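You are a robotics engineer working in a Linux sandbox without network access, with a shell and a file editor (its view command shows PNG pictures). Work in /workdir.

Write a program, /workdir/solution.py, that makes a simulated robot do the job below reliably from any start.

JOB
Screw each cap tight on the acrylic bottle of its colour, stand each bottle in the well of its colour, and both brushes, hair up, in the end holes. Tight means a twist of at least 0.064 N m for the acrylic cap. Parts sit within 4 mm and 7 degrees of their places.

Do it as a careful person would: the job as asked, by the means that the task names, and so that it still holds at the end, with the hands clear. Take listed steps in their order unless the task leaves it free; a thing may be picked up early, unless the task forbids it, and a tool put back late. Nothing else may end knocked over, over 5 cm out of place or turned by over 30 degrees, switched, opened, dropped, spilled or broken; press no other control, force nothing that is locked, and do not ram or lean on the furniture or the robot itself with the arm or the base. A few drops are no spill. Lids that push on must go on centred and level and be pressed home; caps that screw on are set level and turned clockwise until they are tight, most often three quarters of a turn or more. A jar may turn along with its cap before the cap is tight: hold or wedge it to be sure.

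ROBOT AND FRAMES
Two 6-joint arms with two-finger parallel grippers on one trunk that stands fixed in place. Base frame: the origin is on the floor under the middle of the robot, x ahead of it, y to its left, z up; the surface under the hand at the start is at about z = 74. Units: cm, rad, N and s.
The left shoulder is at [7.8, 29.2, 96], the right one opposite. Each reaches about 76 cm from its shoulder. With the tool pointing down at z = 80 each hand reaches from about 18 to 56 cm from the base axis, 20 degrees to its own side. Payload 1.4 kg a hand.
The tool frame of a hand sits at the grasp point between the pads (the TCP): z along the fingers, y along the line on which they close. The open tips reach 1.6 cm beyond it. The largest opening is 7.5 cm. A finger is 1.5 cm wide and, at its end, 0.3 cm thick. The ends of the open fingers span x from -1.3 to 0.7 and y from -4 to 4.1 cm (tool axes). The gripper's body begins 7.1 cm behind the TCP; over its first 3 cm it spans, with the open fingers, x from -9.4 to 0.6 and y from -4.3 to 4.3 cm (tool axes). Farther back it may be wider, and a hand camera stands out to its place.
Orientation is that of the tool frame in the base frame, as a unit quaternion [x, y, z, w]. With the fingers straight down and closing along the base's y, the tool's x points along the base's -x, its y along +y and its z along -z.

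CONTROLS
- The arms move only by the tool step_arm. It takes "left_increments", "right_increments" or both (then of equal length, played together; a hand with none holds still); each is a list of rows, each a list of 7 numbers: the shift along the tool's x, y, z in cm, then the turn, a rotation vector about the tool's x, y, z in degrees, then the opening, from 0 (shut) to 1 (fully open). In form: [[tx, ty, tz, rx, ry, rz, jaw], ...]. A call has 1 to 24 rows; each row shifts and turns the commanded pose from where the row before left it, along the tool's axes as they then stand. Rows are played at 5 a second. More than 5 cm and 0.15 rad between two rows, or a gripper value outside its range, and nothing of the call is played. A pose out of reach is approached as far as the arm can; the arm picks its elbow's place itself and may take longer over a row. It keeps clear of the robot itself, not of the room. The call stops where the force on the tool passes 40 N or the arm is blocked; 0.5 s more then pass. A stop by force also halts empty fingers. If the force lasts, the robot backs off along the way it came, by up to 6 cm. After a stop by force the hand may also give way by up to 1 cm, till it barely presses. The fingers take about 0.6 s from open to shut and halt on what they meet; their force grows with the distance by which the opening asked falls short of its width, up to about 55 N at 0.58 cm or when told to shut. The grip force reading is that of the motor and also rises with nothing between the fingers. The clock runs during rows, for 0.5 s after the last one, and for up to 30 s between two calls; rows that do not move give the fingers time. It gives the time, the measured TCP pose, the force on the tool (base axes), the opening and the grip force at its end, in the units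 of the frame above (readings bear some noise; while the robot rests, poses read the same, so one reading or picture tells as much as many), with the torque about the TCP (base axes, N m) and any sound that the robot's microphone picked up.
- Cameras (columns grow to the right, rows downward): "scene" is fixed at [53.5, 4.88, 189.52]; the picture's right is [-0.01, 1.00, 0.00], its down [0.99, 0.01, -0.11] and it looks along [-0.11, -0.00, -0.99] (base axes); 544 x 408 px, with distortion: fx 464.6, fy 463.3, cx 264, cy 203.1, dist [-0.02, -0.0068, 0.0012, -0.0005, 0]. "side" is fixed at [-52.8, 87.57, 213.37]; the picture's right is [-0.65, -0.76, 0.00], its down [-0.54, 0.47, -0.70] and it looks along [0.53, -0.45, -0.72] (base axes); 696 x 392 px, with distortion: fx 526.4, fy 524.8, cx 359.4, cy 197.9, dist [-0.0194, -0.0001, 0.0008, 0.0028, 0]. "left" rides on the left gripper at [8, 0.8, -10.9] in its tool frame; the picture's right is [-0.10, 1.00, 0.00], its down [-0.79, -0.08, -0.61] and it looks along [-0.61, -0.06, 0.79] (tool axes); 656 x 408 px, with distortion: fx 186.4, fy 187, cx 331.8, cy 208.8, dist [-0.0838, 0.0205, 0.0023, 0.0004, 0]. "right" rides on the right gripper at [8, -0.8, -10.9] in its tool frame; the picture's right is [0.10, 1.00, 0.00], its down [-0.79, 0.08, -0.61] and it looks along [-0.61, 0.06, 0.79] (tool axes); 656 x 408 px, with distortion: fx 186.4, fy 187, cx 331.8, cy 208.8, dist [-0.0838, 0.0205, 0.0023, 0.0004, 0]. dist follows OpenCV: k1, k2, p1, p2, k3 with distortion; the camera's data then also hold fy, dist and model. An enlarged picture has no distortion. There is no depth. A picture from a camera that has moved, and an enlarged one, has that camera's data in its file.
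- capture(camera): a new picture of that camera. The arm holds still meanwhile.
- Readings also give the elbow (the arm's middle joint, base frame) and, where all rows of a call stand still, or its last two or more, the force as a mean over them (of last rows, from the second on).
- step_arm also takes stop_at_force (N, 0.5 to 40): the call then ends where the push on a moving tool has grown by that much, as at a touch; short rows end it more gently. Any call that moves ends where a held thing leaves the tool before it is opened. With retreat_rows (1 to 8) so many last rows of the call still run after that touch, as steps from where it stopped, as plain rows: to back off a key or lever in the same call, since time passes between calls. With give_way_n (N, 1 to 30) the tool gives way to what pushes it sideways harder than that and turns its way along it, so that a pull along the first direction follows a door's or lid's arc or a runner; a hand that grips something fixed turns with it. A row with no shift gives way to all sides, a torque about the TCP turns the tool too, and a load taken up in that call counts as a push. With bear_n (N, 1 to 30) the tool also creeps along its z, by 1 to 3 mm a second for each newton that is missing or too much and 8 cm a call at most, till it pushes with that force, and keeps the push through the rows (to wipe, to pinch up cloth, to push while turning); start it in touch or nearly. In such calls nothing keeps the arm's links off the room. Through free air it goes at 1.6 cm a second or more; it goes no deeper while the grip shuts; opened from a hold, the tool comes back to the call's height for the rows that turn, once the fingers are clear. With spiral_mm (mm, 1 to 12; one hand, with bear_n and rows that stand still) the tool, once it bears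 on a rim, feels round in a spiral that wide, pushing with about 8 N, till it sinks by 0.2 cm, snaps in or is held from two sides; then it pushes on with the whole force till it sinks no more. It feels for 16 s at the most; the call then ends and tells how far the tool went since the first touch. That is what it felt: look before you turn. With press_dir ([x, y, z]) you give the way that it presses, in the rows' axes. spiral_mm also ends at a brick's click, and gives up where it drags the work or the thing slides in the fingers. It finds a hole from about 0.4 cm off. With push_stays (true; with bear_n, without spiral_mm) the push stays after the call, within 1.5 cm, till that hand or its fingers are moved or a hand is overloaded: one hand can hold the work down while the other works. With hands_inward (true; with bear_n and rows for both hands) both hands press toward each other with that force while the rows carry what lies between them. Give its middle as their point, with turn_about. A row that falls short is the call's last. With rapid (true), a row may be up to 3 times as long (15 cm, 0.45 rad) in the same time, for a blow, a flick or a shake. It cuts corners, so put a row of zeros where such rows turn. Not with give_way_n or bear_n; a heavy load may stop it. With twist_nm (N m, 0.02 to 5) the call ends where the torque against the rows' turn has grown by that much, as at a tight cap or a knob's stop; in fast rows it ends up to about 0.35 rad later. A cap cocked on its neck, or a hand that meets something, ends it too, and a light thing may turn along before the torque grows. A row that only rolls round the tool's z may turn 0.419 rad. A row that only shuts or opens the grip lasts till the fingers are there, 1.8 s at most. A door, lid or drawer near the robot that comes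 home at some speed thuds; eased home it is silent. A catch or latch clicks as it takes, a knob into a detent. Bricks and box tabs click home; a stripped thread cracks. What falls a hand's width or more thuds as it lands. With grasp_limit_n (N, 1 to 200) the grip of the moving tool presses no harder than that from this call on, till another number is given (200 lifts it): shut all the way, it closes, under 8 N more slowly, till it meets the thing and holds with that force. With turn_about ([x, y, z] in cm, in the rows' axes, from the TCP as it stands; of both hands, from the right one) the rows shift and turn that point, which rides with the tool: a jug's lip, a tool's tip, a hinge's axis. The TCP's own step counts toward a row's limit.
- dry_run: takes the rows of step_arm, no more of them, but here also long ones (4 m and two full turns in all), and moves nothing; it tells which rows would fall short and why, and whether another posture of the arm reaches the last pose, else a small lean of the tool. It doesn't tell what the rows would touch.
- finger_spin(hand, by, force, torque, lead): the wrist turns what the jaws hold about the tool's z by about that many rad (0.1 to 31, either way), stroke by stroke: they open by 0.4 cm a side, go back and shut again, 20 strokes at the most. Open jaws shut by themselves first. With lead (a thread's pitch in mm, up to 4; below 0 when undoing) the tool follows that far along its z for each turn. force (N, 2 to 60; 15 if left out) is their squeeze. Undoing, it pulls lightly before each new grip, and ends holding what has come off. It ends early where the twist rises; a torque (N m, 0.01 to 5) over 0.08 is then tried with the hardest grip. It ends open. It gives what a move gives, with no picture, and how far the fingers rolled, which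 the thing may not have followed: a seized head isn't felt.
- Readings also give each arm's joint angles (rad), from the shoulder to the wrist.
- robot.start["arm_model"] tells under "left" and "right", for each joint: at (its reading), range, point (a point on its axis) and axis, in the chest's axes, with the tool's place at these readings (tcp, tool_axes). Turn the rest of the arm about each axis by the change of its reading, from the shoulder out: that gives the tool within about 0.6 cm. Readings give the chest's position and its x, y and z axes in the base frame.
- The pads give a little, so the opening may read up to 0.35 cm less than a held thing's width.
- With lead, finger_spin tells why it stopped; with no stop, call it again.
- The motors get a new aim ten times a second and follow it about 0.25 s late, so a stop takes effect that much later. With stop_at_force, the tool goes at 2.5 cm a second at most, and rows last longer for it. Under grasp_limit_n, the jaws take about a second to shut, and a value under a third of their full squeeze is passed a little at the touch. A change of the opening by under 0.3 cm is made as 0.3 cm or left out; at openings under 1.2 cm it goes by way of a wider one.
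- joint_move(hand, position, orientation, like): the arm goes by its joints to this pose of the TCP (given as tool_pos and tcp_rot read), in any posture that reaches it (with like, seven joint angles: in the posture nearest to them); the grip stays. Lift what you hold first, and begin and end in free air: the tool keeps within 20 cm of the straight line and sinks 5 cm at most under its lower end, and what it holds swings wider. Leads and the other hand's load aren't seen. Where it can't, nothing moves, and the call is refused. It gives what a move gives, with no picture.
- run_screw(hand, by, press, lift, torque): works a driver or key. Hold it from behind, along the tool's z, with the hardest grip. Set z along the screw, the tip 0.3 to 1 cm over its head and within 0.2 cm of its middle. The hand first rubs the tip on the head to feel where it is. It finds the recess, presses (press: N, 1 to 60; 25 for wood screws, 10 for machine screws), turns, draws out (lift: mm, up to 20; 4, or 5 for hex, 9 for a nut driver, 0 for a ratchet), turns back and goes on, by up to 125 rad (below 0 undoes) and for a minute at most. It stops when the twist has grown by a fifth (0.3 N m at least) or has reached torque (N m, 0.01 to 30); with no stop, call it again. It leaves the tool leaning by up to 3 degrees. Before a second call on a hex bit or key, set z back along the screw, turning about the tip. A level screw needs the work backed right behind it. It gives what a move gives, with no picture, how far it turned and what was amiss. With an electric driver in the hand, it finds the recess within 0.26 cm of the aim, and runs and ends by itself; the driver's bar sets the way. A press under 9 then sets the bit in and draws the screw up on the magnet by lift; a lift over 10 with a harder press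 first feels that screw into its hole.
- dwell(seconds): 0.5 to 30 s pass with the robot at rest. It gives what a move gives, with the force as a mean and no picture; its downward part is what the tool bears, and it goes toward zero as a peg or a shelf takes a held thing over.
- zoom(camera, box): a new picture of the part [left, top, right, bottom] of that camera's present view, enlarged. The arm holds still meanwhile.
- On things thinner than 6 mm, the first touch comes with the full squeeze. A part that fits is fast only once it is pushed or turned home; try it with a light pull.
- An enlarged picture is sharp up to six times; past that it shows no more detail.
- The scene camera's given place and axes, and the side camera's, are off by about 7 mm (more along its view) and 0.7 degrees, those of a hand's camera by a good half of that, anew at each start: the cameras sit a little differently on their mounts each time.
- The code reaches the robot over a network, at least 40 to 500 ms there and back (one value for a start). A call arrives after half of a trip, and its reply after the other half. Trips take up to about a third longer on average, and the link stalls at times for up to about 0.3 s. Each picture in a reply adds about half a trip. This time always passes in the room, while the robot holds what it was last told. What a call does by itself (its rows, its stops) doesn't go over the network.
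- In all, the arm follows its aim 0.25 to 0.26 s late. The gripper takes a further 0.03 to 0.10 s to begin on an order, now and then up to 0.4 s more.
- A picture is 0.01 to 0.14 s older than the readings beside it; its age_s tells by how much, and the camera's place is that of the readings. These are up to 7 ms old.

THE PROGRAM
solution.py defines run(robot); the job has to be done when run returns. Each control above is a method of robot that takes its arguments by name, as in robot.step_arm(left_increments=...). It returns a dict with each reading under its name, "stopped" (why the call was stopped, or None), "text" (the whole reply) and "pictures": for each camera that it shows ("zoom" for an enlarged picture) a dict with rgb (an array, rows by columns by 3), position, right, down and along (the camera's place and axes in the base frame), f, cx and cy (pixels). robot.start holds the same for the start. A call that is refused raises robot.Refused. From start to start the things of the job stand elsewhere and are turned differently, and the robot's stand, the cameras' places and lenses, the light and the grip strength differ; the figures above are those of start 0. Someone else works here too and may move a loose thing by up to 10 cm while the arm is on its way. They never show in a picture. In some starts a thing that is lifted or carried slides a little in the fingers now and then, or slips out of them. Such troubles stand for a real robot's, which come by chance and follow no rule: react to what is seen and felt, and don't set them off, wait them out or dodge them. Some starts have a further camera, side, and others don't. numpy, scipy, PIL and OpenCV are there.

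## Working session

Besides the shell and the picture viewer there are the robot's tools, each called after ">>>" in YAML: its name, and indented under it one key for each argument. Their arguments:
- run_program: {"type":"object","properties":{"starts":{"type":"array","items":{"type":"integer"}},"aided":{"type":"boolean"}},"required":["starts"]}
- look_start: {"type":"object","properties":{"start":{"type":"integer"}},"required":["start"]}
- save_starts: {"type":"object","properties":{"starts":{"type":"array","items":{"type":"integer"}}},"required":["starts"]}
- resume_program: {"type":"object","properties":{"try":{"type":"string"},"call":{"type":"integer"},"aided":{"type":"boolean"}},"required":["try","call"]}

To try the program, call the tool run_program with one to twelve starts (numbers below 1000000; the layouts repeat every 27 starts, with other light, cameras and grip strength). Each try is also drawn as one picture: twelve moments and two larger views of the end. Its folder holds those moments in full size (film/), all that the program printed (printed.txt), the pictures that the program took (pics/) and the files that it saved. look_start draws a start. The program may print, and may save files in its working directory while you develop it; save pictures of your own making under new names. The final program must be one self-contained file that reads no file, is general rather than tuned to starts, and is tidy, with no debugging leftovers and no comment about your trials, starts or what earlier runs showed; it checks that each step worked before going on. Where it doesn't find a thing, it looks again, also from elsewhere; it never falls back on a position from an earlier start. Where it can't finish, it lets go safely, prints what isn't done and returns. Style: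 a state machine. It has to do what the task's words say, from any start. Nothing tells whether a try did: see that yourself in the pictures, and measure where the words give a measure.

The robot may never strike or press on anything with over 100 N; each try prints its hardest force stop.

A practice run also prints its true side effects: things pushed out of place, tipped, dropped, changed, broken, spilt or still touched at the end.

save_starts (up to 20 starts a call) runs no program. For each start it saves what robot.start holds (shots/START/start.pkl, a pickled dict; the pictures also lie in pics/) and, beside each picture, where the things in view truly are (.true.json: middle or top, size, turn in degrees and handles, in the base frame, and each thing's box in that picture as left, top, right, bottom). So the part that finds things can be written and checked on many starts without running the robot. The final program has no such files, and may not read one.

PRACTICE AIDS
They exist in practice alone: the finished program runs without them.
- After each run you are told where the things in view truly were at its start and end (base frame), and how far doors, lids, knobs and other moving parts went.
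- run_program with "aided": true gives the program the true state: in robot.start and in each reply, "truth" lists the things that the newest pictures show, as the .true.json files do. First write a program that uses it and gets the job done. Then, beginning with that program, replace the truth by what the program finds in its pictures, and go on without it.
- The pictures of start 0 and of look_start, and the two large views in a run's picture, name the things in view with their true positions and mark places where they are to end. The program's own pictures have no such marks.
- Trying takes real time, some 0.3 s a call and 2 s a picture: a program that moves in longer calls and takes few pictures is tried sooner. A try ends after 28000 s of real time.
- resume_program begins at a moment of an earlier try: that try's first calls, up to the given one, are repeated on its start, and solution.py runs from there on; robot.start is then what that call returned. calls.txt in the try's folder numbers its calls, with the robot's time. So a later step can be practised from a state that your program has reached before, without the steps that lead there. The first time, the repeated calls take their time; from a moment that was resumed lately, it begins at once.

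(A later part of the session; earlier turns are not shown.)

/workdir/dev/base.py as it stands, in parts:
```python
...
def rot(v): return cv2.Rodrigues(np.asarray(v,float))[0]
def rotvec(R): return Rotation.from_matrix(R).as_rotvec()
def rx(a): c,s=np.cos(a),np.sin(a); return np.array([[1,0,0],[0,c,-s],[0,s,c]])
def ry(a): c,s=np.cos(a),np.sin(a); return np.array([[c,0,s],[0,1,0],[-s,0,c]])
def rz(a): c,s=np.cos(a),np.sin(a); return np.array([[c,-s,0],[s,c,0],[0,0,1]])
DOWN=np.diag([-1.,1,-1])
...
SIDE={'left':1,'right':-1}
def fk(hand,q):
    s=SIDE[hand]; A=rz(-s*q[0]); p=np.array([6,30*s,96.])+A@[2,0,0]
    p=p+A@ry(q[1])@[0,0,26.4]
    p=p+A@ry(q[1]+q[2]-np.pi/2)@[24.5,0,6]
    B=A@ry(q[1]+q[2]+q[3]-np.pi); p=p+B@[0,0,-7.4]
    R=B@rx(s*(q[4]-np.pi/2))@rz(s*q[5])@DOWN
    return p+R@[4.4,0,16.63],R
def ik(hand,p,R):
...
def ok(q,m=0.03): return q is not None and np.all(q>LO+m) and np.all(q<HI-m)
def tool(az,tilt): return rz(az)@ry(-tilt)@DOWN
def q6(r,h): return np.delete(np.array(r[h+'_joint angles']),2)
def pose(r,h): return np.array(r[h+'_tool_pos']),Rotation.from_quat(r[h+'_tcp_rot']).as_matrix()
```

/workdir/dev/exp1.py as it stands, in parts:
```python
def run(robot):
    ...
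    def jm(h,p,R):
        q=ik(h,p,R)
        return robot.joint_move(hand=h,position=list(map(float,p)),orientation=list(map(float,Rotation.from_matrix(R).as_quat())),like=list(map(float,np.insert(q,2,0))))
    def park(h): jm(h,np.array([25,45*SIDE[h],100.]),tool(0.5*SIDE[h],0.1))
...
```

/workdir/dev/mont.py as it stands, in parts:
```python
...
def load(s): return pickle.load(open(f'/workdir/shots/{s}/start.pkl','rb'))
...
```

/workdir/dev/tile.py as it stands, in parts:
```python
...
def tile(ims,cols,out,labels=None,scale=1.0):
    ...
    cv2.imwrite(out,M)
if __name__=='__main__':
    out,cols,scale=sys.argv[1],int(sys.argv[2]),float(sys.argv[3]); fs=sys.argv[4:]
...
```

View /workdir/view/a.png

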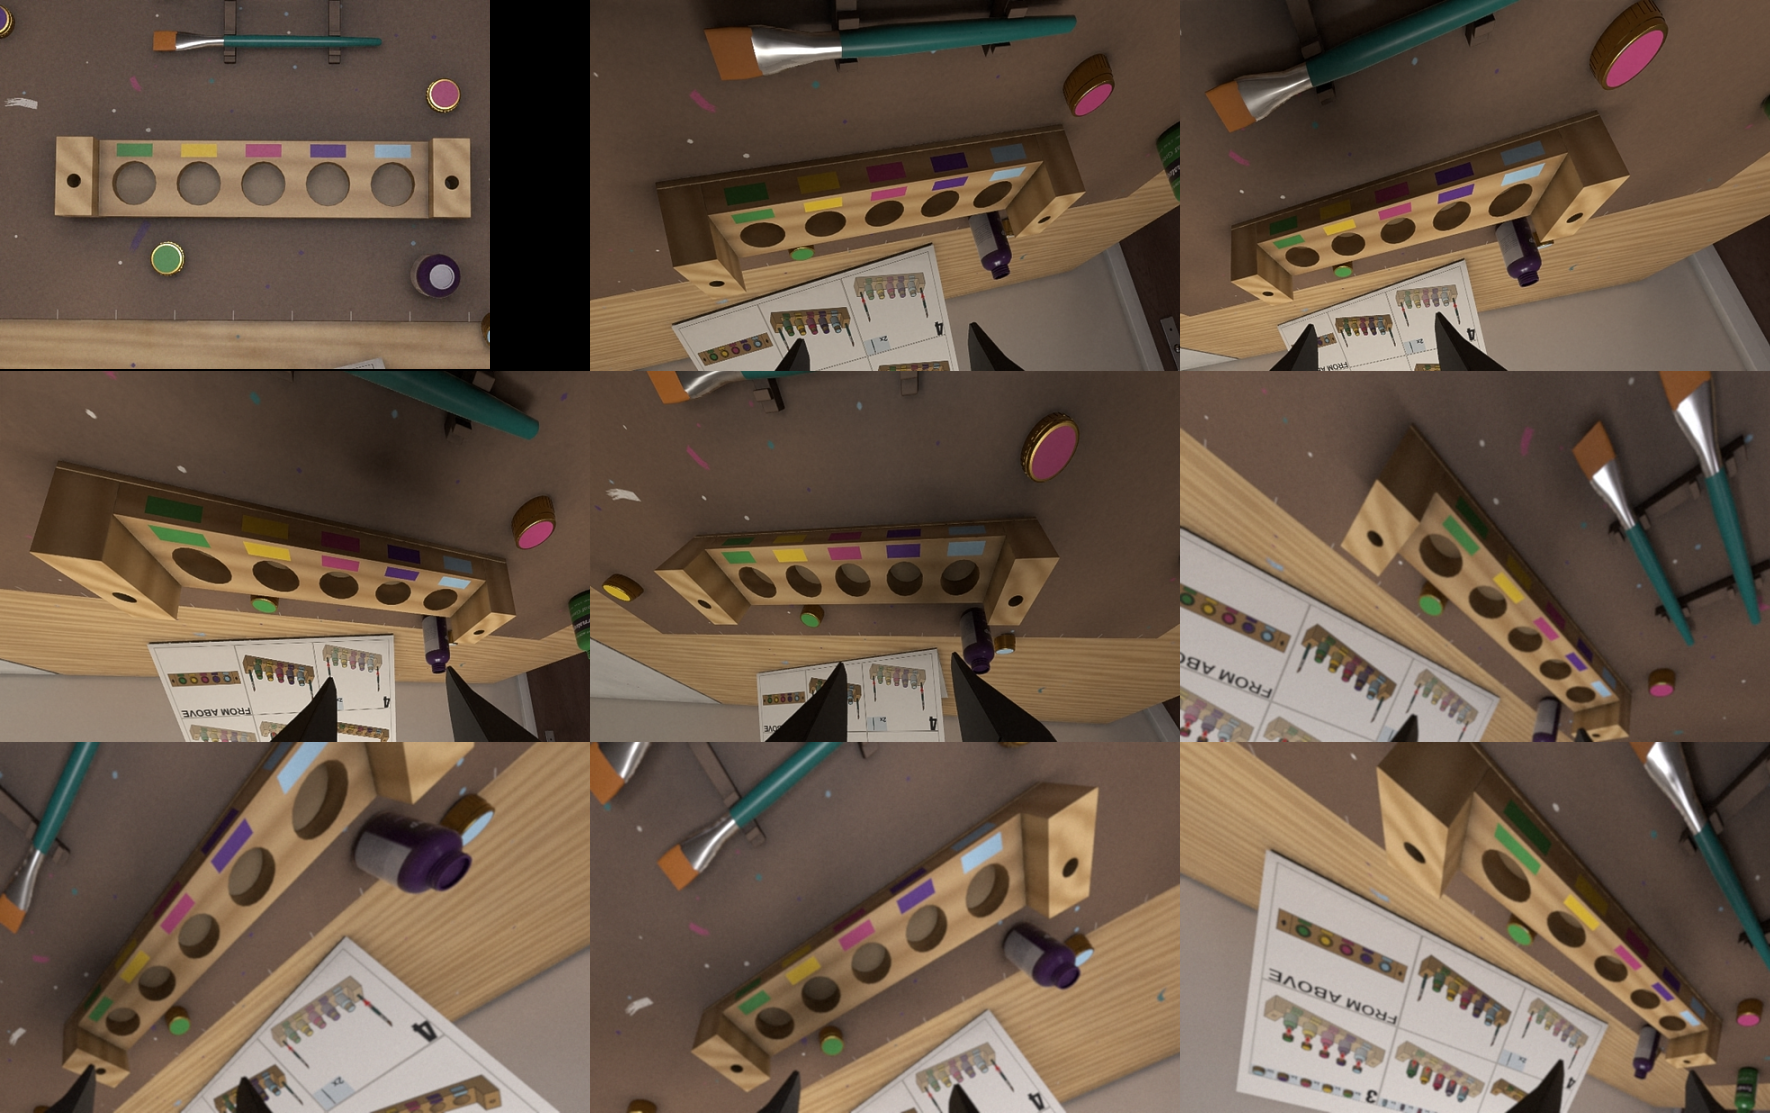

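```bash
cd /workdir; cat > dev/fit0.py <<'E'
from base import *
from scipy.optimize import least_squares
np.set_printoptions(precision=3,suppress=True,linewidth=170)
G0=dict(H=3.3,pitch=5.4,wr=1.87,wx=0.4,px0=-2.95,px1=-1.85,pl=1.5,fz0=1.2,fz1=2.4,post=13.8,hy=15.3,hr=.58,hx=0.4,fl=1.5)
def model(g):
    P=[];T=[];N=[];K=[]
    def seg(a,b,n,nrm,k):
        a,b=np.array(a,float),np.array(b,float)
        for t in (np.arange(n)+.5)/n*.86+.07: P.append(a+(b-a)*t);T.append((b-a)/np.linalg.norm(b-a));N.append(nrm);K.append(k)
    def circ(c,r,n,k):
        for a in np.arange(n)*2*np.pi/n: P.append(np.array(c)+[r*np.cos(a),r*np.sin(a),0]);T.append([-np.sin(a),np.cos(a),0]);N.append([0,0,1]);K.append(k)
    def quad(c,ns,nrm,k):
        for i in range(4): seg(c[i],c[(i+1)%4],ns[i%2],nrm,k)
    for i in range(-2,3):
        y=i*g['pitch'];H=g['H']
        circ([g['wx'],y,H],g['wr'],24,0)
        quad([[g['px0'],y-g['pl'],H],[g['px0'],y+g['pl'],H],[g['px1'],y+g['pl'],H],[g['px1'],y-g['pl'],H]],(4,3),[0,0,1],1)
        quad([[-3.2,y-g['fl'],g['fz0']],[-3.2,y+g['fl'],g['fz0']],[-3.2,y+g['fl'],g['fz1']],[-3.2,y-g['fl'],g['fz1']]],(4,3),[-1,0,0],2)
    for s in(-1,1):
        circ([g['hx'],s*g['hy'],6.6],g['hr'],16,3)
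        quad([[-3.2,s*g['post'],6.6],[3.2,s*g['post'],6.6],[3.2,s*16.8,6.6],[-3.2,s*16.8,6.6]],(10,6),[0,0,1],4)
        seg([s*3.2,-13,g['H']],[s*3.2,13,g['H']],24,[0,0,1],5)
    return np.array(P),np.array(T,float),np.array(N,float),np.array(K)
class V:
    def __init__(s,c):
        s.R=np.stack([c['right'],c['down'],c['along']],1); u,_,v=np.linalg.svd(s.R); s.R=u@v
        s.p=np.array(c['position'],float); s.f=c['f']; s.c=np.array([c['cx'],c['cy']]); s.rgb=c['rgb']
        s.im=np.sqrt(s.rgb.astype(np.float32)+4)
    def proj(s,X,d=None):
        R,p=(s.R,s.p) if d is None else (rot(d[:3])@s.R,s.p+d[3:])
        x=(X-p)@R; return s.c+s.f*x[...,:2]/x[...,2:]
    def move(s,d): s.R=rot(d[:3])@s.R; s.p=s.p+d[3:]
def samp(im,uv): return cv2.remap(im,uv[...,0].astype(np.float32),uv[...,1].astype(np.float32),cv2.INTER_LINEAR,borderMode=cv2.BORDER_REPLICATE)
def normals(v,P,T):
    u=v.proj(P); t=v.proj(P+.01*T)-u; t/=np.linalg.norm(t,axis=1,keepdims=True); return u,np.stack([-t[:,1],t[:,0]],1)
def search(v,P,T,L,blur):
    im=cv2.GaussianBlur(v.im,(0,0),blur); u,n=normals(v,P,T); s=np.arange(-L-1,L+1.01,.5)
    pr=samp(im,u[:,None]+s[None,:,None]*n[:,None]); g=np.linalg.norm(pr[:,2:]-pr[:,:-2],axis=2); s=s[1:-1]
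    pk=(g[:,1:-1]>=g[:,2:])&(g[:,1:-1]>=g[:,:-2]); sc=np.minimum(g[:,1:-1],.6)*pk*np.exp(-.5*(s[1:-1]/(.6*L))**2); i=sc.argmax(1)+1; a=np.arange(len(P))
    den=g[a,i-1]-2*g[a,i]+g[a,i+1]; off=s[i]+.25*(g[a,i-1]-g[a,i+1])/np.minimum(den,-1e-6)
    h,w=im.shape[:2]; okk=(sc.max(1)>.06)&(u>3).all(1)&(u[:,0]<w-4)&(u[:,1]<h-4)
    return u+off[:,None]*n,n,okk
def coarse(v,P,T):
    im=cv2.GaussianBlur(v.im,(0,0),2); gx=cv2.Sobel(im,-1,1,0)/8; gy=cv2.Sobel(im,-1,0,1)/8
    J=np.stack([(gx*gx).sum(2),(gx*gy).sum(2),(gy*gy).sum(2)],2); m=J[...,0]+J[...,2]
    F=np.stack([J[...,0]-J[...,2],2*J[...,1]],2)/(m+.004)[...,None]; F=cv2.GaussianBlur(F,(0,0),1.5)
    rng=np.random.default_rng(0); best=np.zeros(6); c=P.mean(0); ax=(c-v.p)/np.linalg.norm(c-v.p)
    def score(d):
        u=v.proj(P,d); t=v.proj(P+.01*T,d)-u; t/=np.linalg.norm(t,axis=1,keepdims=True)
        f=cv2.remap(F,u[None,:,0].astype(np.float32),u[None,:,1].astype(np.float32),1)[0]
        return (f[:,0]*(t[:,1]**2-t[:,0]**2)-2*f[:,1]*t[:,0]*t[:,1]).mean()
    S=np.array([.05]*3+[.6]*3); D=rng.normal(size=(5000,6))*S
    for k in range(6):
        sc=np.array([score(d) for d in D]); top=D[np.argsort(-sc)[:12]]; S=S*(.25 if k==0 else .65)
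        D=np.vstack([top,np.repeat(top,40,0)+rng.normal(size=(480,6))*S])
    v.move(top[0]); return sc.max()
def refine(v,M,sched=((8,1.5),(5,1.2),(3,1),(3,1))):
    P,T,N,K=M
    for L,b in sched:
        vis=((v.p-P)*N).sum(1)/np.linalg.norm(v.p-P,axis=1)>.2
        u,n,okk=search(v,P,T,L,b); okk&=vis
        r=least_squares(lambda d:np.r_[((v.proj(P[okk],d)-u[okk])*n[okk]).sum(1),d[3:]*.3],np.zeros(6),loss='cauchy',f_scale=L/5)
        v.move(r.x)
    v.obs=(u,n,okk); return (np.abs(r.fun[:-3])<1).sum(),okk.sum()
def draw(v,P):
    im=v.rgb[:,:,::-1].copy()
    for u in v.proj(P): cv2.circle(im,(int(u[0]*16),int(u[1]*16)),14,(0,255,0),-1,16,4)
    return im
if __name__=='__main__':
    import sys; from tile import tile
    out={}
    g=dict(G0)
    for s in (0,1,7):
        T,log=pickle.load(open(f'/workdir/runs/005_start{s}/log.pkl','rb')); O=np.array(T['centre'])-[0,0,3.3]
        M=model(g); vs=[]
        for l in log[2:]:
            v=V(l['zoom']); v.p=v.p-O; v.R0,v.p0=v.R.copy(),v.p.copy(); v.l={k:l[k] for k in('cam','r','cmd')}; v.O=O
            vis=((v.p-M[0])*M[2]).sum(1)>3
            sc=coarse(v,M[0][vis],M[1][vis]); v.q=refine(v,M); vs.append(v)
        out[s]=vs; print(s,[v.q[0] for v in vs])
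    allv=[v for s in out for v in out[s]]
    keys=list(g)
    for it in range(3):
        good=[v for v in allv if v.q[0]>.55*v.q[1] and v.q[0]>120]
        M=model(g); dP=[(model({**g,k:g[k]+.01})[0]-M[0])/.01 for k in keys]
        A=np.zeros((len(keys),)*2); b=np.zeros(len(keys))
        for v in good:
            u,n,o=v.obs; P=M[0][o]; f=lambda X,d=None:((v.proj(X,d)-u[o])*n[o]).sum(1); r=f(P)
            Jg=np.stack([(f(P+.01*d[o])-r)/.01 for d in dP],1); Jc=np.stack([(f(P,1e-4*e)-r)/1e-4 for e in np.eye(6)],1)
            w=1/np.sqrt(1+(r/1.5)**2); Jg*=w[:,None]; Jc*=w[:,None]; r=r*w
            Q=np.linalg.qr(Jc)[0]; Jg-=Q@(Q.T@Jg); A+=Jg.T@Jg; b-=Jg.T@r
        d=np.linalg.solve(A+np.eye(len(keys)),b); g={k:g[k]+x for k,x in zip(keys,d)}; print(len(good),{k:round(float(x),3) for k,x in g.items()})
        M=model(g)
        for v in allv: v.q=refine(v,M,((6,1.2),(3,1),(3,1)))
    print([v.q for v in allv[:44]])
    tile([draw(v,M[0]) for v in (allv[0],allv[3],allv[23],allv[50])],2,'/workdir/view/a.png')
    for v in allv: del v.im
    pickle.dump(({s:[v.__dict__ for v in out[s]] for s in out},g),open('/workdir/dev/cal0.pkl','wb'))
E
cd dev; time python3 fit0.py | sed 's/np.int64//g'
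```

```text
0 [(322), (351), (346), (375), (289), (291), (324), (308), (376), (367), (277), (345), (356), (354), (280), (371), (333), (315), (369), (318), (378), (292), (254), (235), (292), (260), (250), (218), (244), (199), (202), (255), (268), (259), (273), (251), (298), (258), (244), (246), (215), (251), (246), (267)]
1 [(280), (283), (286), (330), (237), (268), (321), (269), (316), (310), (244), (278), (302), (297), (257), (320), (282), (258), (320), (278), (331), (254), (363), (281), (362), (351), (289), (266), (314), (258), (229), (350), (331), (352), (362), (343), (372), (325), (336), (319), (294), (339), (339), (368)]
7 [(255), (281), (275), (307), (242), (230), (259), (303), (243), (310), (298), (267), (293), (292), (229), (258), (253), (264), (323), (270), (327), (269), (316), (238), (264), (323), (237), (239), (264), (295), (321), (323), (288), (328), (300), (289), (311), (272), (311), (262), (231), (268), (231), (275)]
132 {'H': 3.222, 'pitch': 5.401, 'wr': 1.805, 'wx': 0.397, 'px0': -2.869, 'px1': -1.784, 'pl': 1.493, 'fz0': 1.304, 'fz1': 2.482, 'post': 13.801, 'hy': 15.297, 'hr': 0.542, 'hx': 0.408, 'fl': 1.497}
132 {'H': 3.212, 'pitch': 5.4, 'wr': 1.803, 'wx': 0.4, 'px0': -2.861, 'px1': -1.778, 'pl': 1.493, 'fz0': 1.318, 'fz1': 2.665, 'post': 13.8, 'hy': 15.298, 'hr': 0.538, 'hx': 0.409, 'fl': 1.496}
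132 {'H': 3.212, 'pitch': 5.4, 'wr': 1.802, 'wx': 0.399, 'px0': -2.861, 'px1': -1.778, 'pl': 1.493, 'fz0': 1.321, 'fz1': 2.707, 'post': 13.8, 'hy': 15.298, 'hr': 0.538, 'hx': 0.409, 'fl': 1.496}
[((395), (404)), ((400), (403)), ((397), (404)), ((403), (403)), ((310), (318)), ((287), (296)), ((334), (334)), ((354), (371)), ((400), (400)), ((403), (404)), ((285), (291)), ((399), (404)), ((386), (392)), ((402), (404)), ((286), (303)), ((378), (395)), ((391), (403)), ((328), (334)), ((379), (394)), ((392), (401)), ((396), (404)), ((350), (357)), ((370), (390)), ((334), (352)), ((385), (404)), ((388), (396)), ((320), (328)), ((278), (284)), ((381), (397)), ((285), (293)), ((258), (277)), ((336), (355)), ((388), (401)), ((390), (399)), ((399), (402)), ((393), (402)), ((382), (404)), ((331), (342)), ((387), (400)), ((390), (398)), ((307), (320)), ((392), (399)), ((385), (397)), ((402), (403))]
real	1m9.069s
user	1m8.094s
sys	0m1.104s
```

View /workdir/view/a.png

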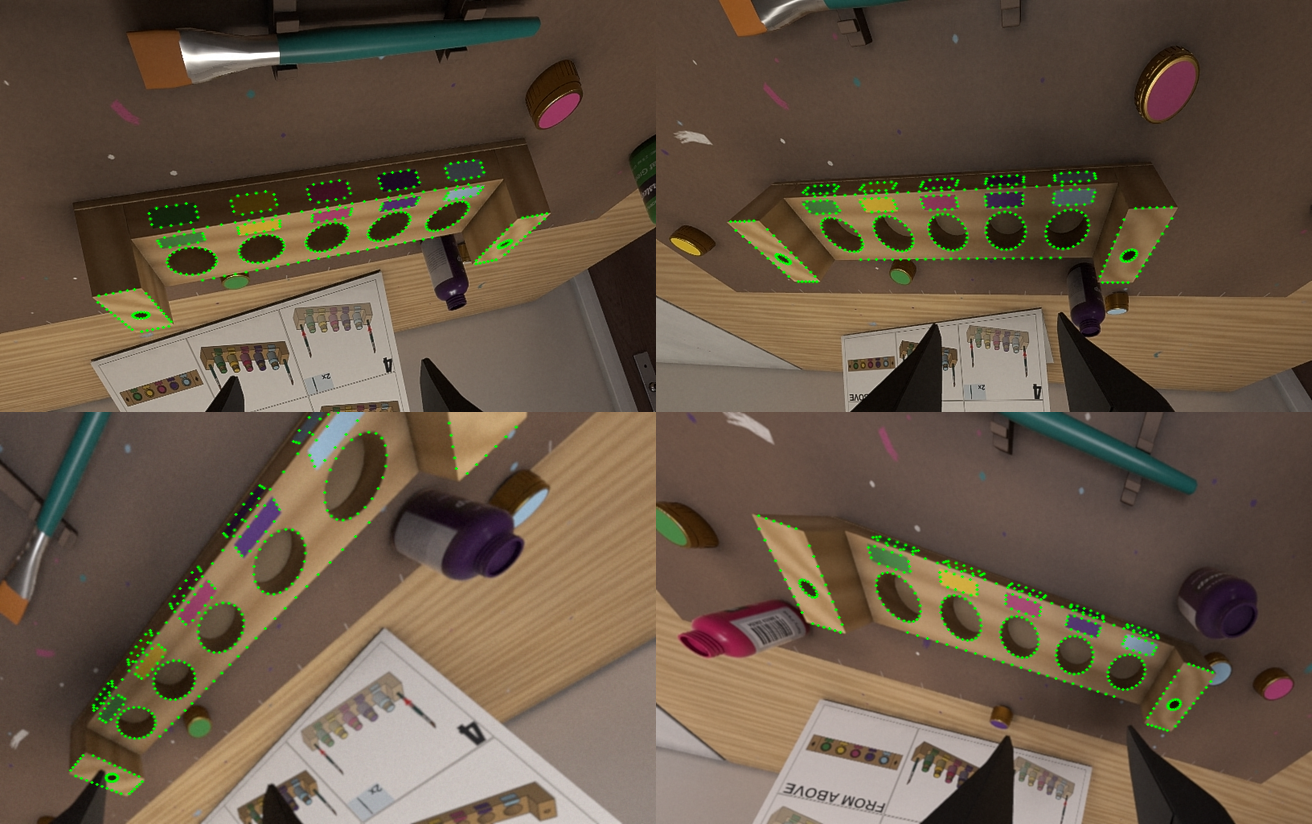

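```bash
cd /workdir/dev; cat > fit1.py <<'E'
from base import *
from scipy.optimize import least_squares
np.set_printoptions(precision=2,suppress=True,linewidth=170)
out,g=pickle.load(open('cal0.pkl','rb'))
def frames(hand,q):
    s=SIDE[hand]; A=rz(-s*q[0]); p1=np.array([6,30*s,96.]); p2=p1+A@[2,0,0]
    p3=p2+A@ry(q[1])@[0,0,26.4]; p4=p3+A@ry(q[1]+q[2]-np.pi/2)@[24.5,0,6]
    B=A@ry(q[1]+q[2]+q[3]-np.pi); p5=p4+B@[0,0,-7.4]; R=B@rx(s*(q[4]-np.pi/2))@rz(s*q[5])@DOWN
    y=A[:,1]; return [p1,p2,p3,p4,p5,p5],[np.array([0,0,-s]),y,y,y,s*B[:,0],-s*R[:,2]],R
def gterms(hand,q):
    P,A,R=frames(hand,q); G=np.array([0,0,-1.])
    ms=[(1.2,(P[1]+P[2])/2,1),(1.0,(P[2]+P[3])/2,2),(.45,P[3],2),(.4,P[4],3),(.9,P[4]+R@[0.5,0,7],5)]
    return np.array([sum(m*9.81*np.cross((c-P[j])/100,G)@A[j] for m,c,k in ms if k>=j) for j in range(6)])
if __name__=='__main__':
  for s in out:
    for h in SIDE:
        vs=[v for v in out[s] if v['l']['cam']==h]
        Q=[q6(v['l']['r'],h) for v in vs]; PR=[pose(v['l']['r'],h) for v in vs]
        Rc=Rotation.from_matrix([R.T@v['R0'] for v,(p,R) in zip(vs,PR)]).mean().as_matrix(); pc=np.mean([R.T@(v['p0']+v['O']-p) for v,(p,R) in zip(vs,PR)],0)
        e=np.array([np.r_[np.degrees(rotvec(v['R']@v['R0'].T)),(v['p']+v['R']@Rc.T@-pc)-(v['p0']+v['R0']@Rc.T@-pc)] for v in vs])
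        print(s,h,'pc',pc,'raw err mean',e.mean(0),'sd',e.std(0))
        if s==0 and h=='left': print(e[:10])
        tau=[gterms(h,q) for q in Q]; sg=[np.clip((ik(h,*v['l']['cmd'])-q)/.004,-1,1) for v,q in zip(vs,Q)]
        for mode in range(4):
            def res(x):
                r=[]
                for v,q,t,b in zip(vs,Q,tau,sg):
                    p,R=fk(h,q+x[:6]+(mode>0)*x[12:18]*t+(mode>1)*x[18:24]*b+(mode>2)*x[24:30]*np.tanh(t/.05))
                    r+=[np.degrees(rotvec(v['R']@(R@rot(x[6:9])@Rc).T)),5*(v['p']+v['O']-p-R@(pc+x[9:12]))]
                return np.r_[np.concatenate(r),x[6:9]*20,x[9:12]*.5,x[12:]*3]
            r=least_squares(res,np.zeros(30)); f=r.fun[:6*len(vs)].reshape(-1,6)
            print('   mode',mode,'rms deg',f[:,:3].std(0),'cm',f[:,3:].std(0)/5,'off',np.degrees(r.x[:6]),'cam',np.degrees(r.x[6:9]),r.x[9:12], '\n        ' if mode else '',*( [np.degrees(r.x[12+6*k:18+6*k]) for k in range(mode)]))
E
python3 fit1.py
```

```text
0 left pc [  8.09   0.85 -10.94] raw err mean [ 1.24  2.52  1.44  0.79  0.4  -0.91] sd [0.56 0.54 0.23 0.39 0.45 0.2 ]
[[ 2.38  1.05  1.13  1.6   0.99 -0.68]
 [ 1.94  1.91  1.24  1.3   0.77 -1.15]
 [ 1.63  1.88  1.32  1.32  1.08 -0.82]
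 [ 1.03  2.57  1.7   0.86  0.53 -0.89]
 [ 0.17  3.49  1.63  0.13 -0.49 -0.46]
 [ 0.87  3.03  1.51  0.18 -0.21 -0.65]
 [ 1.    2.87  1.55  0.64  0.46 -0.91]
 [ 1.11  2.83  1.29  0.51  0.01 -1.27]
 [ 0.99  2.63  1.38  0.77  0.47 -0.91]
 [ 1.84  1.98  1.34  0.94  0.49 -0.99]]
   mode 0 rms deg [0.26 0.26 0.22] cm [0.09 0.25 0.24] off [-1.03  1.13 -1.32  2.7  -0.16  0.62] cam [-0.11  0.18  0.09] [-0.62 -0.24  0.93] 
   mode 1 rms deg [0.51 0.41 0.31] cm [0.09 0.2  0.11] off [-0.94  3.39 -0.01  2.23 -0.1   0.63] cam [-0.11  0.32  0.05] [-0.61 -0.16  0.82] 
         [ -0.    -0.19  -0.27   0.84  -2.16 -22.99]
   mode 2 rms deg [0.52 0.39 0.32] cm [0.1  0.19 0.11] off [-0.94  3.24 -0.35  2.43 -0.1   0.66] cam [-0.08  0.23  0.06] [-0.63 -0.17  0.83] 
         [ -0.    -0.18  -0.21   0.61  -2.24 -19.74] [-0.05 -0.06 -0.   -0.08 -0.12  0.1 ]
   mode 3 rms deg [0.55 0.39 0.32] cm [0.1  0.17 0.12] off [-0.94  3.24 -1.52  2.2  -0.08  0.49] cam [-0.11  0.31  0.06] [-0.64 -0.17  0.77] 
         [-0.   -0.18  0.    0.58 -2.9  -0.15] [-0.09 -0.05  0.01 -0.05 -0.07 -0.04] [-0.   -0.    0.    0.01  0.18 -3.37]
0 right pc [  7.97  -0.76 -10.99] raw err mean [-1.02  1.    1.11 -0.05 -0.5  -0.69] sd [0.47 0.2  0.18 0.12 0.11 0.12]
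   mode 0 rms deg [0.12 0.13 0.2 ] cm [0.05 0.08 0.08] off [-0.45  0.43 -0.19  0.87 -0.31 -1.54] cam [-0.4   0.16  0.04] [ 0.2  -0.1   0.24] 
   mode 1 rms deg [0.15 0.1  0.19] cm [0.06 0.06 0.08] off [-0.43  0.71  0.19  0.69 -0.38 -1.54] cam [-0.36  0.11  0.05] [ 0.2  -0.12  0.26] 
         [ 0.   -0.02 -0.09  0.55 -0.38 -7.9 ]
   mode 2 rms deg [0.17 0.12 0.19] cm [0.05 0.05 0.07] off [-0.43  0.85  0.23  0.64 -0.37 -1.55] cam [-0.34  0.14  0.05] [ 0.21 -0.13  0.26] 
         [ 0.   -0.03 -0.1   0.55 -0.45 -6.97] [-0.07  0.06 -0.01 -0.04 -0.02 -0.11]
   mode 3 rms deg [0.18 0.1  0.16] cm [0.05 0.05 0.07] off [-0.42  0.85  0.2   1.04 -0.35 -1.58] cam [-0.34  0.18  0.05] [ 0.2  -0.13  0.23] 
         [-0.   -0.03 -0.08  0.41 -1.56 -0.09] [-0.07  0.05 -0.02 -0.03 -0.02 -0.1 ] [ 0.    0.   -0.   -0.39  0.27 -1.09]
1 left pc [  7.95   0.75 -10.82] raw err mean [ 2.36  0.58 -0.38  0.03  0.55 -0.21] sd [0.25 0.34 0.35 0.11 0.16 0.17]
   mode 0 rms deg [0.17 0.16 0.2 ] cm [0.06 0.17 0.17] off [ 0.17  0.51 -0.58  1.34  1.73 -0.97] cam [ 0.21  0.5  -0.04] [-0.11  0.08 -0.05] 
   mode 1 rms deg [0.29 0.29 0.22] cm [0.07 0.13 0.08] off [ 0.22  2.04 -0.16  1.08  1.76 -0.96] cam [ 0.2   0.49 -0.06] [-0.11  0.12 -0.08] 
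         [ -0.    -0.13  -0.12   0.68  -0.88 -17.35]
   mode 2 rms deg [0.3  0.27 0.24] cm [0.07 0.13 0.08] off [ 0.21  1.9   0.1   1.28  1.78 -0.93] cam [ 0.25  0.41 -0.05] [-0.12  0.11 -0.06] 
         [  0.    -0.12  -0.16   0.5   -0.98 -14.19] [ 0.04 -0.01  0.09 -0.03 -0.11  0.09]
   mode 3 rms deg [0.32 0.26 0.23] cm [0.07 0.12 0.08] off [ 0.22  1.9  -0.58  1.08  1.78 -1.05] cam [ 0.23  0.49 -0.06] [-0.13  0.12 -0.11] 
         [-0.   -0.12 -0.03  0.48 -1.12 -0.1 ] [ 0.01 -0.01  0.08 -0.01 -0.09 -0.01] [ 0.   -0.    0.    0.01  0.01 -2.37]
1 right pc [  7.97  -0.79 -11.  ] raw err mean [-1.5   0.41 -1.93  0.74 -0.58 -0.67] sd [0.37 0.81 0.26 0.22 0.43 0.18]
   mode 0 rms deg [0.13 0.18 0.23] cm [0.07 0.12 0.1 ] off [-0.14  0.5  -0.22  1.12  1.63  1.4 ] cam [-0.02  0.17  0.05] [-0.53 -0.08  0.66] 
   mode 1 rms deg [0.21 0.18 0.17] cm [0.07 0.09 0.08] off [-0.09  1.39 -3.34  1.19  1.6   1.45] cam [-0.03 -0.05  0.07] [-0.55 -0.13  0.68] 
         [ 0.   -0.06  0.45  0.55  0.03 -9.13]
   mode 2 rms deg [0.22 0.18 0.17] cm [0.07 0.09 0.08] off [-0.1   1.49 -3.61  1.1   1.59  1.43] cam [-0.02  0.01  0.08] [-0.54 -0.14  0.66] 
         [ 0.   -0.07  0.5   0.57 -0.14 -8.61] [ 0.08  0.03  0.03  0.02 -0.02 -0.1 ]
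   mode 3 rms deg [0.23 0.16 0.15] cm [0.07 0.09 0.07] off [-0.09  1.51 -3.08  1.56  1.62  1.38] cam [-0.02  0.05  0.07] [-0.55 -0.13  0.63] 
         [ 0.   -0.07  0.43  0.42 -0.79 -0.12] [ 0.08  0.03  0.05  0.04 -0.03 -0.09] [-0.   -0.    0.   -0.49  0.13 -1.43]
7 left pc [  8.07   0.86 -10.92] raw err mean [ 0.18 -1.24 -2.08  0.16 -0.51  0.28] sd [0.51 0.75 0.21 0.16 0.23 0.15]
   mode 0 rms deg [0.23 0.23 0.2 ] cm [0.08 0.09 0.12] off [ 0.28 -0.49  0.9  -1.08 -0.11 -2.06] cam [ 0.15 -0.33  0.12] [-0.45 -0.29  0.06] 
   mode 1 rms deg [0.3  0.18 0.16] cm [0.06 0.09 0.09] off [ 0.26 -1.31  2.64 -0.96 -0.09 -2.05] cam [ 0.18 -0.54  0.13] [-0.44 -0.31  0.18] 
         [-0.    0.07 -0.29  0.2   1.38  5.88]
   mode 2 rms deg [0.28 0.2  0.14] cm [0.06 0.09 0.09] off [ 0.25 -1.33  2.15 -0.95 -0.08 -2.05] cam [ 0.19 -0.53  0.13] [-0.43 -0.31  0.19] 
         [ 0.    0.07 -0.22  0.22  0.94  4.77] [-0.14 -0.    0.03  0.02 -0.16 -0.06]
   mode 3 rms deg [0.3  0.19 0.16] cm [0.06 0.08 0.09] off [ 0.25 -1.33  2.27 -0.91 -0.08 -2.02] cam [ 0.2  -0.55  0.13] [-0.43 -0.31  0.2 ] 
         [ 0.    0.07 -0.25  0.24  1.16  0.  ] [-0.14 -0.    0.03  0.01 -0.16 -0.05] [-0.    0.   -0.    0.   -0.05  0.73]
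7 right pc [  7.97  -0.77 -10.98] raw err mean [ 2.08 -0.93  1.9  -0.38  0.14 -0.06] sd [0.5  1.21 0.46 0.32 0.08 0.32]
   mode 0 rms deg [0.3  0.44 0.19] cm [0.1  0.17 0.24] off [-0.01 -1.38  2.13 -2.49 -1.93 -1.65] cam [-0.1  -0.31  0.13] [ 0.32 -0.31  0.07] 
   mode 1 rms deg [0.47 0.38 0.2 ] cm [0.08 0.17 0.12] off [-0.09 -3.54 10.41 -2.62 -1.9  -1.68] cam [-0.09 -0.48  0.09] [ 0.38 -0.23  0.3 ] 
         [ 0.    0.17 -1.37  0.66  2.17  9.24]
   mode 2 rms deg [0.51 0.37 0.19] cm [0.08 0.16 0.11] off [-0.08 -3.71 11.08 -2.66 -1.88 -1.67] cam [-0.12 -0.5   0.09] [ 0.38 -0.23  0.3 ] 
         [ 0.    0.18 -1.49  0.85  1.8  10.81] [ 0.15 -0.11 -0.06  0.06 -0.1   0.03]
   mode 3 rms deg [0.54 0.38 0.22] cm [0.08 0.15 0.12] off [-0.09 -3.65 11.66 -2.74 -1.89 -1.6 ] cam [-0.16 -0.6   0.09] [ 0.39 -0.22  0.35] 
         [ 0.    0.18 -1.61  0.91  2.92  0.18] [ 0.14 -0.11 -0.03  0.04 -0.12  0.08] [-0.    0.    0.    0.27 -0.25  2.15]
```

```bash
cd /workdir/dev; cat > fit2.py <<'E'
from fit1 import *
import sys
blocks=dict(off=6,camr=3,camp=3,bp=3,br=2,sag=3,bl=6,gain=6,ln=3)
def run(use,verbose=True):
  tot=[]
  for s in out:
    for h in SIDE:
        vs=[v for v in out[s] if v['l']['cam']==h]
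        Q=[q6(v['l']['r'],h) for v in vs]; PR=[pose(v['l']['r'],h) for v in vs]
        Rc=Rotation.from_matrix([R.T@v['R0'] for v,(p,R) in zip(vs,PR)]).mean().as_matrix(); pc=np.mean([R.T@(v['p0']+v['O']-p) for v,(p,R) in zip(vs,PR)],0)
        tau=[gterms(h,q) for q in Q]; sg=[np.clip((ik(h,*v['l']['cmd'])-q)/.004,-1,1) for v,q in zip(vs,Q)]; qm=np.mean(Q,0)
        def un(x):
            d={k:np.zeros(n) for k,n in blocks.items()}; i=0
            for k in use: d[k]=x[i:i+blocks[k]]; i+=blocks[k]
            return d
        b0=np.array([6,30*SIDE[h],92])
        def res(x):
            d=un(x); r=[]
            for v,q,t,b in zip(vs,Q,tau,sg):
                qq=q+d['off']+np.r_[0,d['sag'],0,0]*t+d['bl']*b+d['gain']*(q-qm)
                p,R=fk(h,qq); P,A,_=frames(h,qq)
                for k in range(3): p=p+d['ln'][k]*(P[k+2]-P[k+1])/np.linalg.norm(P[k+2]-P[k+1])
                B=rot(np.r_[d['br'],0]); p=B@(p-b0)+b0+d['bp']; R=B@R
                r+=[np.degrees(rotvec(v['R']@(R@rot(d['camr'])@Rc).T)),2*(v['p']+v['O']-p-R@(pc+d['camp']))]
            return np.r_[np.concatenate(r),d['camr']*5,d['camp']*.1,d['bp']*.05,d['sag']*3,d['br'],d['ln']*.05,d['gain']]
        r=least_squares(res,np.zeros(sum(blocks[k] for k in use))); f=r.fun[:6*len(vs)].reshape(-1,6); d=un(r.x)
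        tot.append([np.sqrt((f[:,:3]**2).mean()),np.sqrt((f[:,3:]**2).mean())/2])
        if verbose: print(s,h,np.array(tot[-1]),*[f"{k} {d[k] if k in('camp','bp','ln') else np.degrees(d[k])}" for k in use])
  print(use,np.round(np.mean(tot,0),3))
if __name__=='__main__':
  B=['off','camr','camp']
  for u in ([],['bp'],['bp','br'],['bp','sag'],['bp','bl'],['bp','gain'],['bp','ln'],['ln'],['gain']): run(B+u,False)
  run(B+['bp','br','sag'])
E
python3 fit2.py
```

```text
['off', 'camr', 'camp'] [0.17 0.14]
['off', 'camr', 'camp', 'bp'] [0.15 0.07]
['off', 'camr', 'camp', 'bp', 'br'] [0.12 0.05]
['off', 'camr', 'camp', 'bp', 'sag'] [0.14 0.07]
['off', 'camr', 'camp', 'bp', 'bl'] [0.12 0.07]
['off', 'camr', 'camp', 'bp', 'gain'] [0.12 0.07]
['off', 'camr', 'camp', 'bp', 'ln'] [0.15 0.07]
['off', 'camr', 'camp', 'ln'] [0.16 0.08]
['off', 'camr', 'camp', 'gain'] [0.16 0.1 ]
0 left [0.12 0.05] off [-0.45  0.17  1.35  2.68 -0.5   1.28] camr [-0.21 -0.21  0.05] camp [-0.42 -0.19  0.76] bp [ 1.17 -0.04 -0.1 ] br [ 0.25 -0.41] sag [-0.01 -0.15  0.13]
0 right [0.11 0.05] off [-0.24  0.29 -0.02  0.77 -0.84 -1.1 ] camr [-0.31  0.06  0.03] camp [ 0.21 -0.13  0.25] bp [ 0.3  -0.15  0.02] br [-0.37 -0.44] sag [0.01 0.   0.35]
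1 left [0.11 0.05] off [ 0.45 -0.19  0.78  1.35  1.5  -0.57] camr [ 0.16  0.26 -0.03] camp [ 0.01  0.12 -0.17] bp [ 0.74 -0.11 -0.13] br [ 0.15 -0.29] sag [-0.   -0.04  0.21]
1 right [0.12 0.05] off [ 0.41 -0.37 -1.89  1.7   1.14  2.15] camr [ 0.15 -0.07  0.04] camp [-0.56 -0.11  0.52] bp [ 0.65 -0.22 -0.4 ] br [-0.5  -0.23] sag [0.02 0.29 0.34]
7 left [0.14 0.05] off [-0.14  0.22  1.31 -1.46 -0.81 -2.16] camr [ 0.24 -0.06  0.06] camp [-0.57 -0.26  0.15] bp [-0.46  0.11  0.13] br [ 0.48 -0.54] sag [-0.   -0.16  0.14]
7 right [0.09 0.05] off [-0.94  0.45  0.55 -3.24 -3.05 -2.08] camr [-0.19  0.04  0.09] camp [ 0.08 -0.31  0.25] bp [-1.27 -0.26  0.51] br [-0.98 -0.31] sag [-0.03 -0.03  0.2 ]
['off', 'camr', 'camp', 'bp', 'br', 'sag'] [0.12 0.05]
```

```bash
cd /workdir
cat > dev/exp2.py <<'E'
def run(robot):
    log=[]
    def jm(h,p,R):
        q=ik(h,p,R); assert ok(q),q
        return robot.joint_move(hand=h,position=list(map(float,p)),orientation=list(map(float,Rotation.from_matrix(R).as_quat())),like=list(map(float,np.insert(q,2,0))))
    jm('right',np.array([25,-45,100.]),tool(-.5,0.1))
    sc=robot.start['pictures']['scene']
    def proj(c,X):
        d=X-c['position']; z=d@c['along']; return np.stack([c['cx']+c['f']*(d@c['right'])/z,c['cy']+c['f']*(d@c['down'])/z],-1)
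    def box(c,X):
        u=proj(c,X); lo=np.maximum(u.min(0),0); hi=np.minimum(u.max(0),c['rgb'].shape[1::-1]); return [int(lo[0]),int(lo[1]),int(hi[0]),int(hi[1])]
    h='left'
    for R,jaw in ((tool(-.7,1.57)@rz(1.57),1),(tool(-.7,1.57)@rz(-1.57),1),(tool(-.7,1.57),1),(tool(-.7,1.57),.4),(tool(-.7,1.57),0),(tool(-.7,1.57)@rz(2.0),.4)):
        p=np.array([53.,-3,104]); jm(h,p,R); r=robot.step_arm(left_increments=[[0]*6+[jaw]]*3)
        for ext in (-26,-12):
            z=robot.zoom(camera='scene',box=box(sc,p+np.array([[a,b,c] for a in(-11,11) for b in(-6,6) for c in (ext,3)])@R.T))['pictures']['zoom']
            log.append((z,{k:v for k,v in r.items() if k not in('pictures','truth')}))
    jm(h,np.array([30,30,100.]),tool(0,0.3))
    for jaw in (1,.6,.37,.12,0):
        r=robot.step_arm(left_increments=[[0]*6+[jaw]]*3)
        z=robot.zoom(camera='left',box=[228,150,428,290])['pictures']['zoom']
        log.append((z,{k:v for k,v in r.items() if k not in('pictures','truth')})); print(jaw,r['left_finger_gap'])
    pickle.dump(log,open('log.pkl','wb'))
E
cat dev/base.py dev/exp2.py > solution.py
```

```text
(no output)
```

>>> run_program:
  starts: [0]

```text
start 0: the program ran to its end; ended at 28 s after 36 calls; force stops 0; side effects: none; picture: runs/006_start0/film.png
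truly, at the start (base frame, cm): acrylic bottle middle [39.0, -31.0, 79.0], turned 178.0 degrees; acrylic bottle middle [55.5, 17.2, 79.0], turned -157.0 degrees; acrylic bottle middle [32.7, -36.3, 79.0], turned 143.0 degrees; acrylic bottle middle [39.6, 49.9, 75.7], turned 176.0 degrees; acrylic bottle middle [47.3, 35.9, 79.0], turned 0.0 degrees; shader brush middle [31.0, 3.3, 76.3], turned -1.0 degrees; shader brush middle [35.8, 3.3, 76.3], turned -1.0 degrees; acrylic cap middle [60.1, 22.9, 75.5], turned 9.0 degrees; acrylic cap middle [34.0, -20.2, 75.6], turned 165.0 degrees; acrylic cap middle [40.3, 18.3, 75.6], turned 125.0 degrees; acrylic cap middle [49.6, -29.9, 75.6], turned 10.0 degrees; acrylic cap middle [54.3, -5.1, 75.6], turned -61.0 degrees; painting board middle [43.0, 3.0, 75.1], turned -90.0 degrees; paint stand middle [47.6, 3.0, 77.9], turned -90.0 degrees
truly, at the end (base frame, cm): acrylic bottle middle [39.0, -31.0, 79.0], turned 178.0 degrees; acrylic bottle middle [55.5, 17.2, 79.0], turned -157.0 degrees; acrylic bottle middle [32.7, -36.3, 79.0], turned 143.0 degrees; acrylic bottle middle [39.6, 49.9, 75.7], turned 176.0 degrees; acrylic bottle middle [47.3, 35.9, 79.0], turned 0.0 degrees; shader brush middle [31.0, 3.3, 76.3], turned -1.0 degrees; shader brush middle [35.8, 3.3, 76.3], turned -1.0 degrees; acrylic cap middle [60.1, 22.9, 75.5], turned 9.0 degrees; acrylic cap middle [34.0, -20.2, 75.6], turned 165.0 degrees; acrylic cap middle [40.3, 18.3, 75.6], turned 125.0 degrees; acrylic cap middle [49.6, -29.9, 75.6], turned 10.0 degrees; acrylic cap middle [54.3, -5.1, 75.6], turned -61.0 degrees; painting board middle [43.0, 3.0, 75.1], turned -90.0 degrees; paint stand middle [47.6, 3.0, 77.9], turned -90.0 degrees
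1 7.5
0.6 4.49
0.37 2.79
0.12 1.01
0 0.0
```

```bash
cd /workdir/dev; cat > grid.py <<'E'
from fit0 import *; from tile import tile
log=pickle.load(open('../runs/006_start0/log.pkl','rb'))
off=np.radians([-0.45,0.17,1.35,2.68,-0.5,1.28])
ims=[]
for k in (0,1,3,4,5,7):
    z,r=log[k]; v=V(z); p,R=fk('left',q6(r,'left')+off); B=rot(np.radians([.25,-.41,0])); b0=np.array([6,30,92]); p=B@(p-b0)+b0+[1.17,0,-.1]; R=B@R
    im=np.clip(255*(v.rgb[:,:,::-1]/255.)**.55,0,255).astype(np.uint8); S=1.2; im=cv2.resize(im,None,fx=S,fy=S)
    ax=0 if k<4 else 1
    for a in range(-12,13,2):
        for c in range(-30,5,2):
            X=np.zeros(3);X[ax]=a;X[2]=c; u=v.proj(p+R@X)*S
            cv2.circle(im,(int(u[0]),int(u[1])),3 if a==0 and c==0 else 1+(a==0 or c%10==0),(0,0,255) if a==0 or c%10==0 else (0,255,0),-1)
    ims.append(im)
tile(ims,3,'../view/a.png')
E
python3 grid.py
```

```text
(no output)
```

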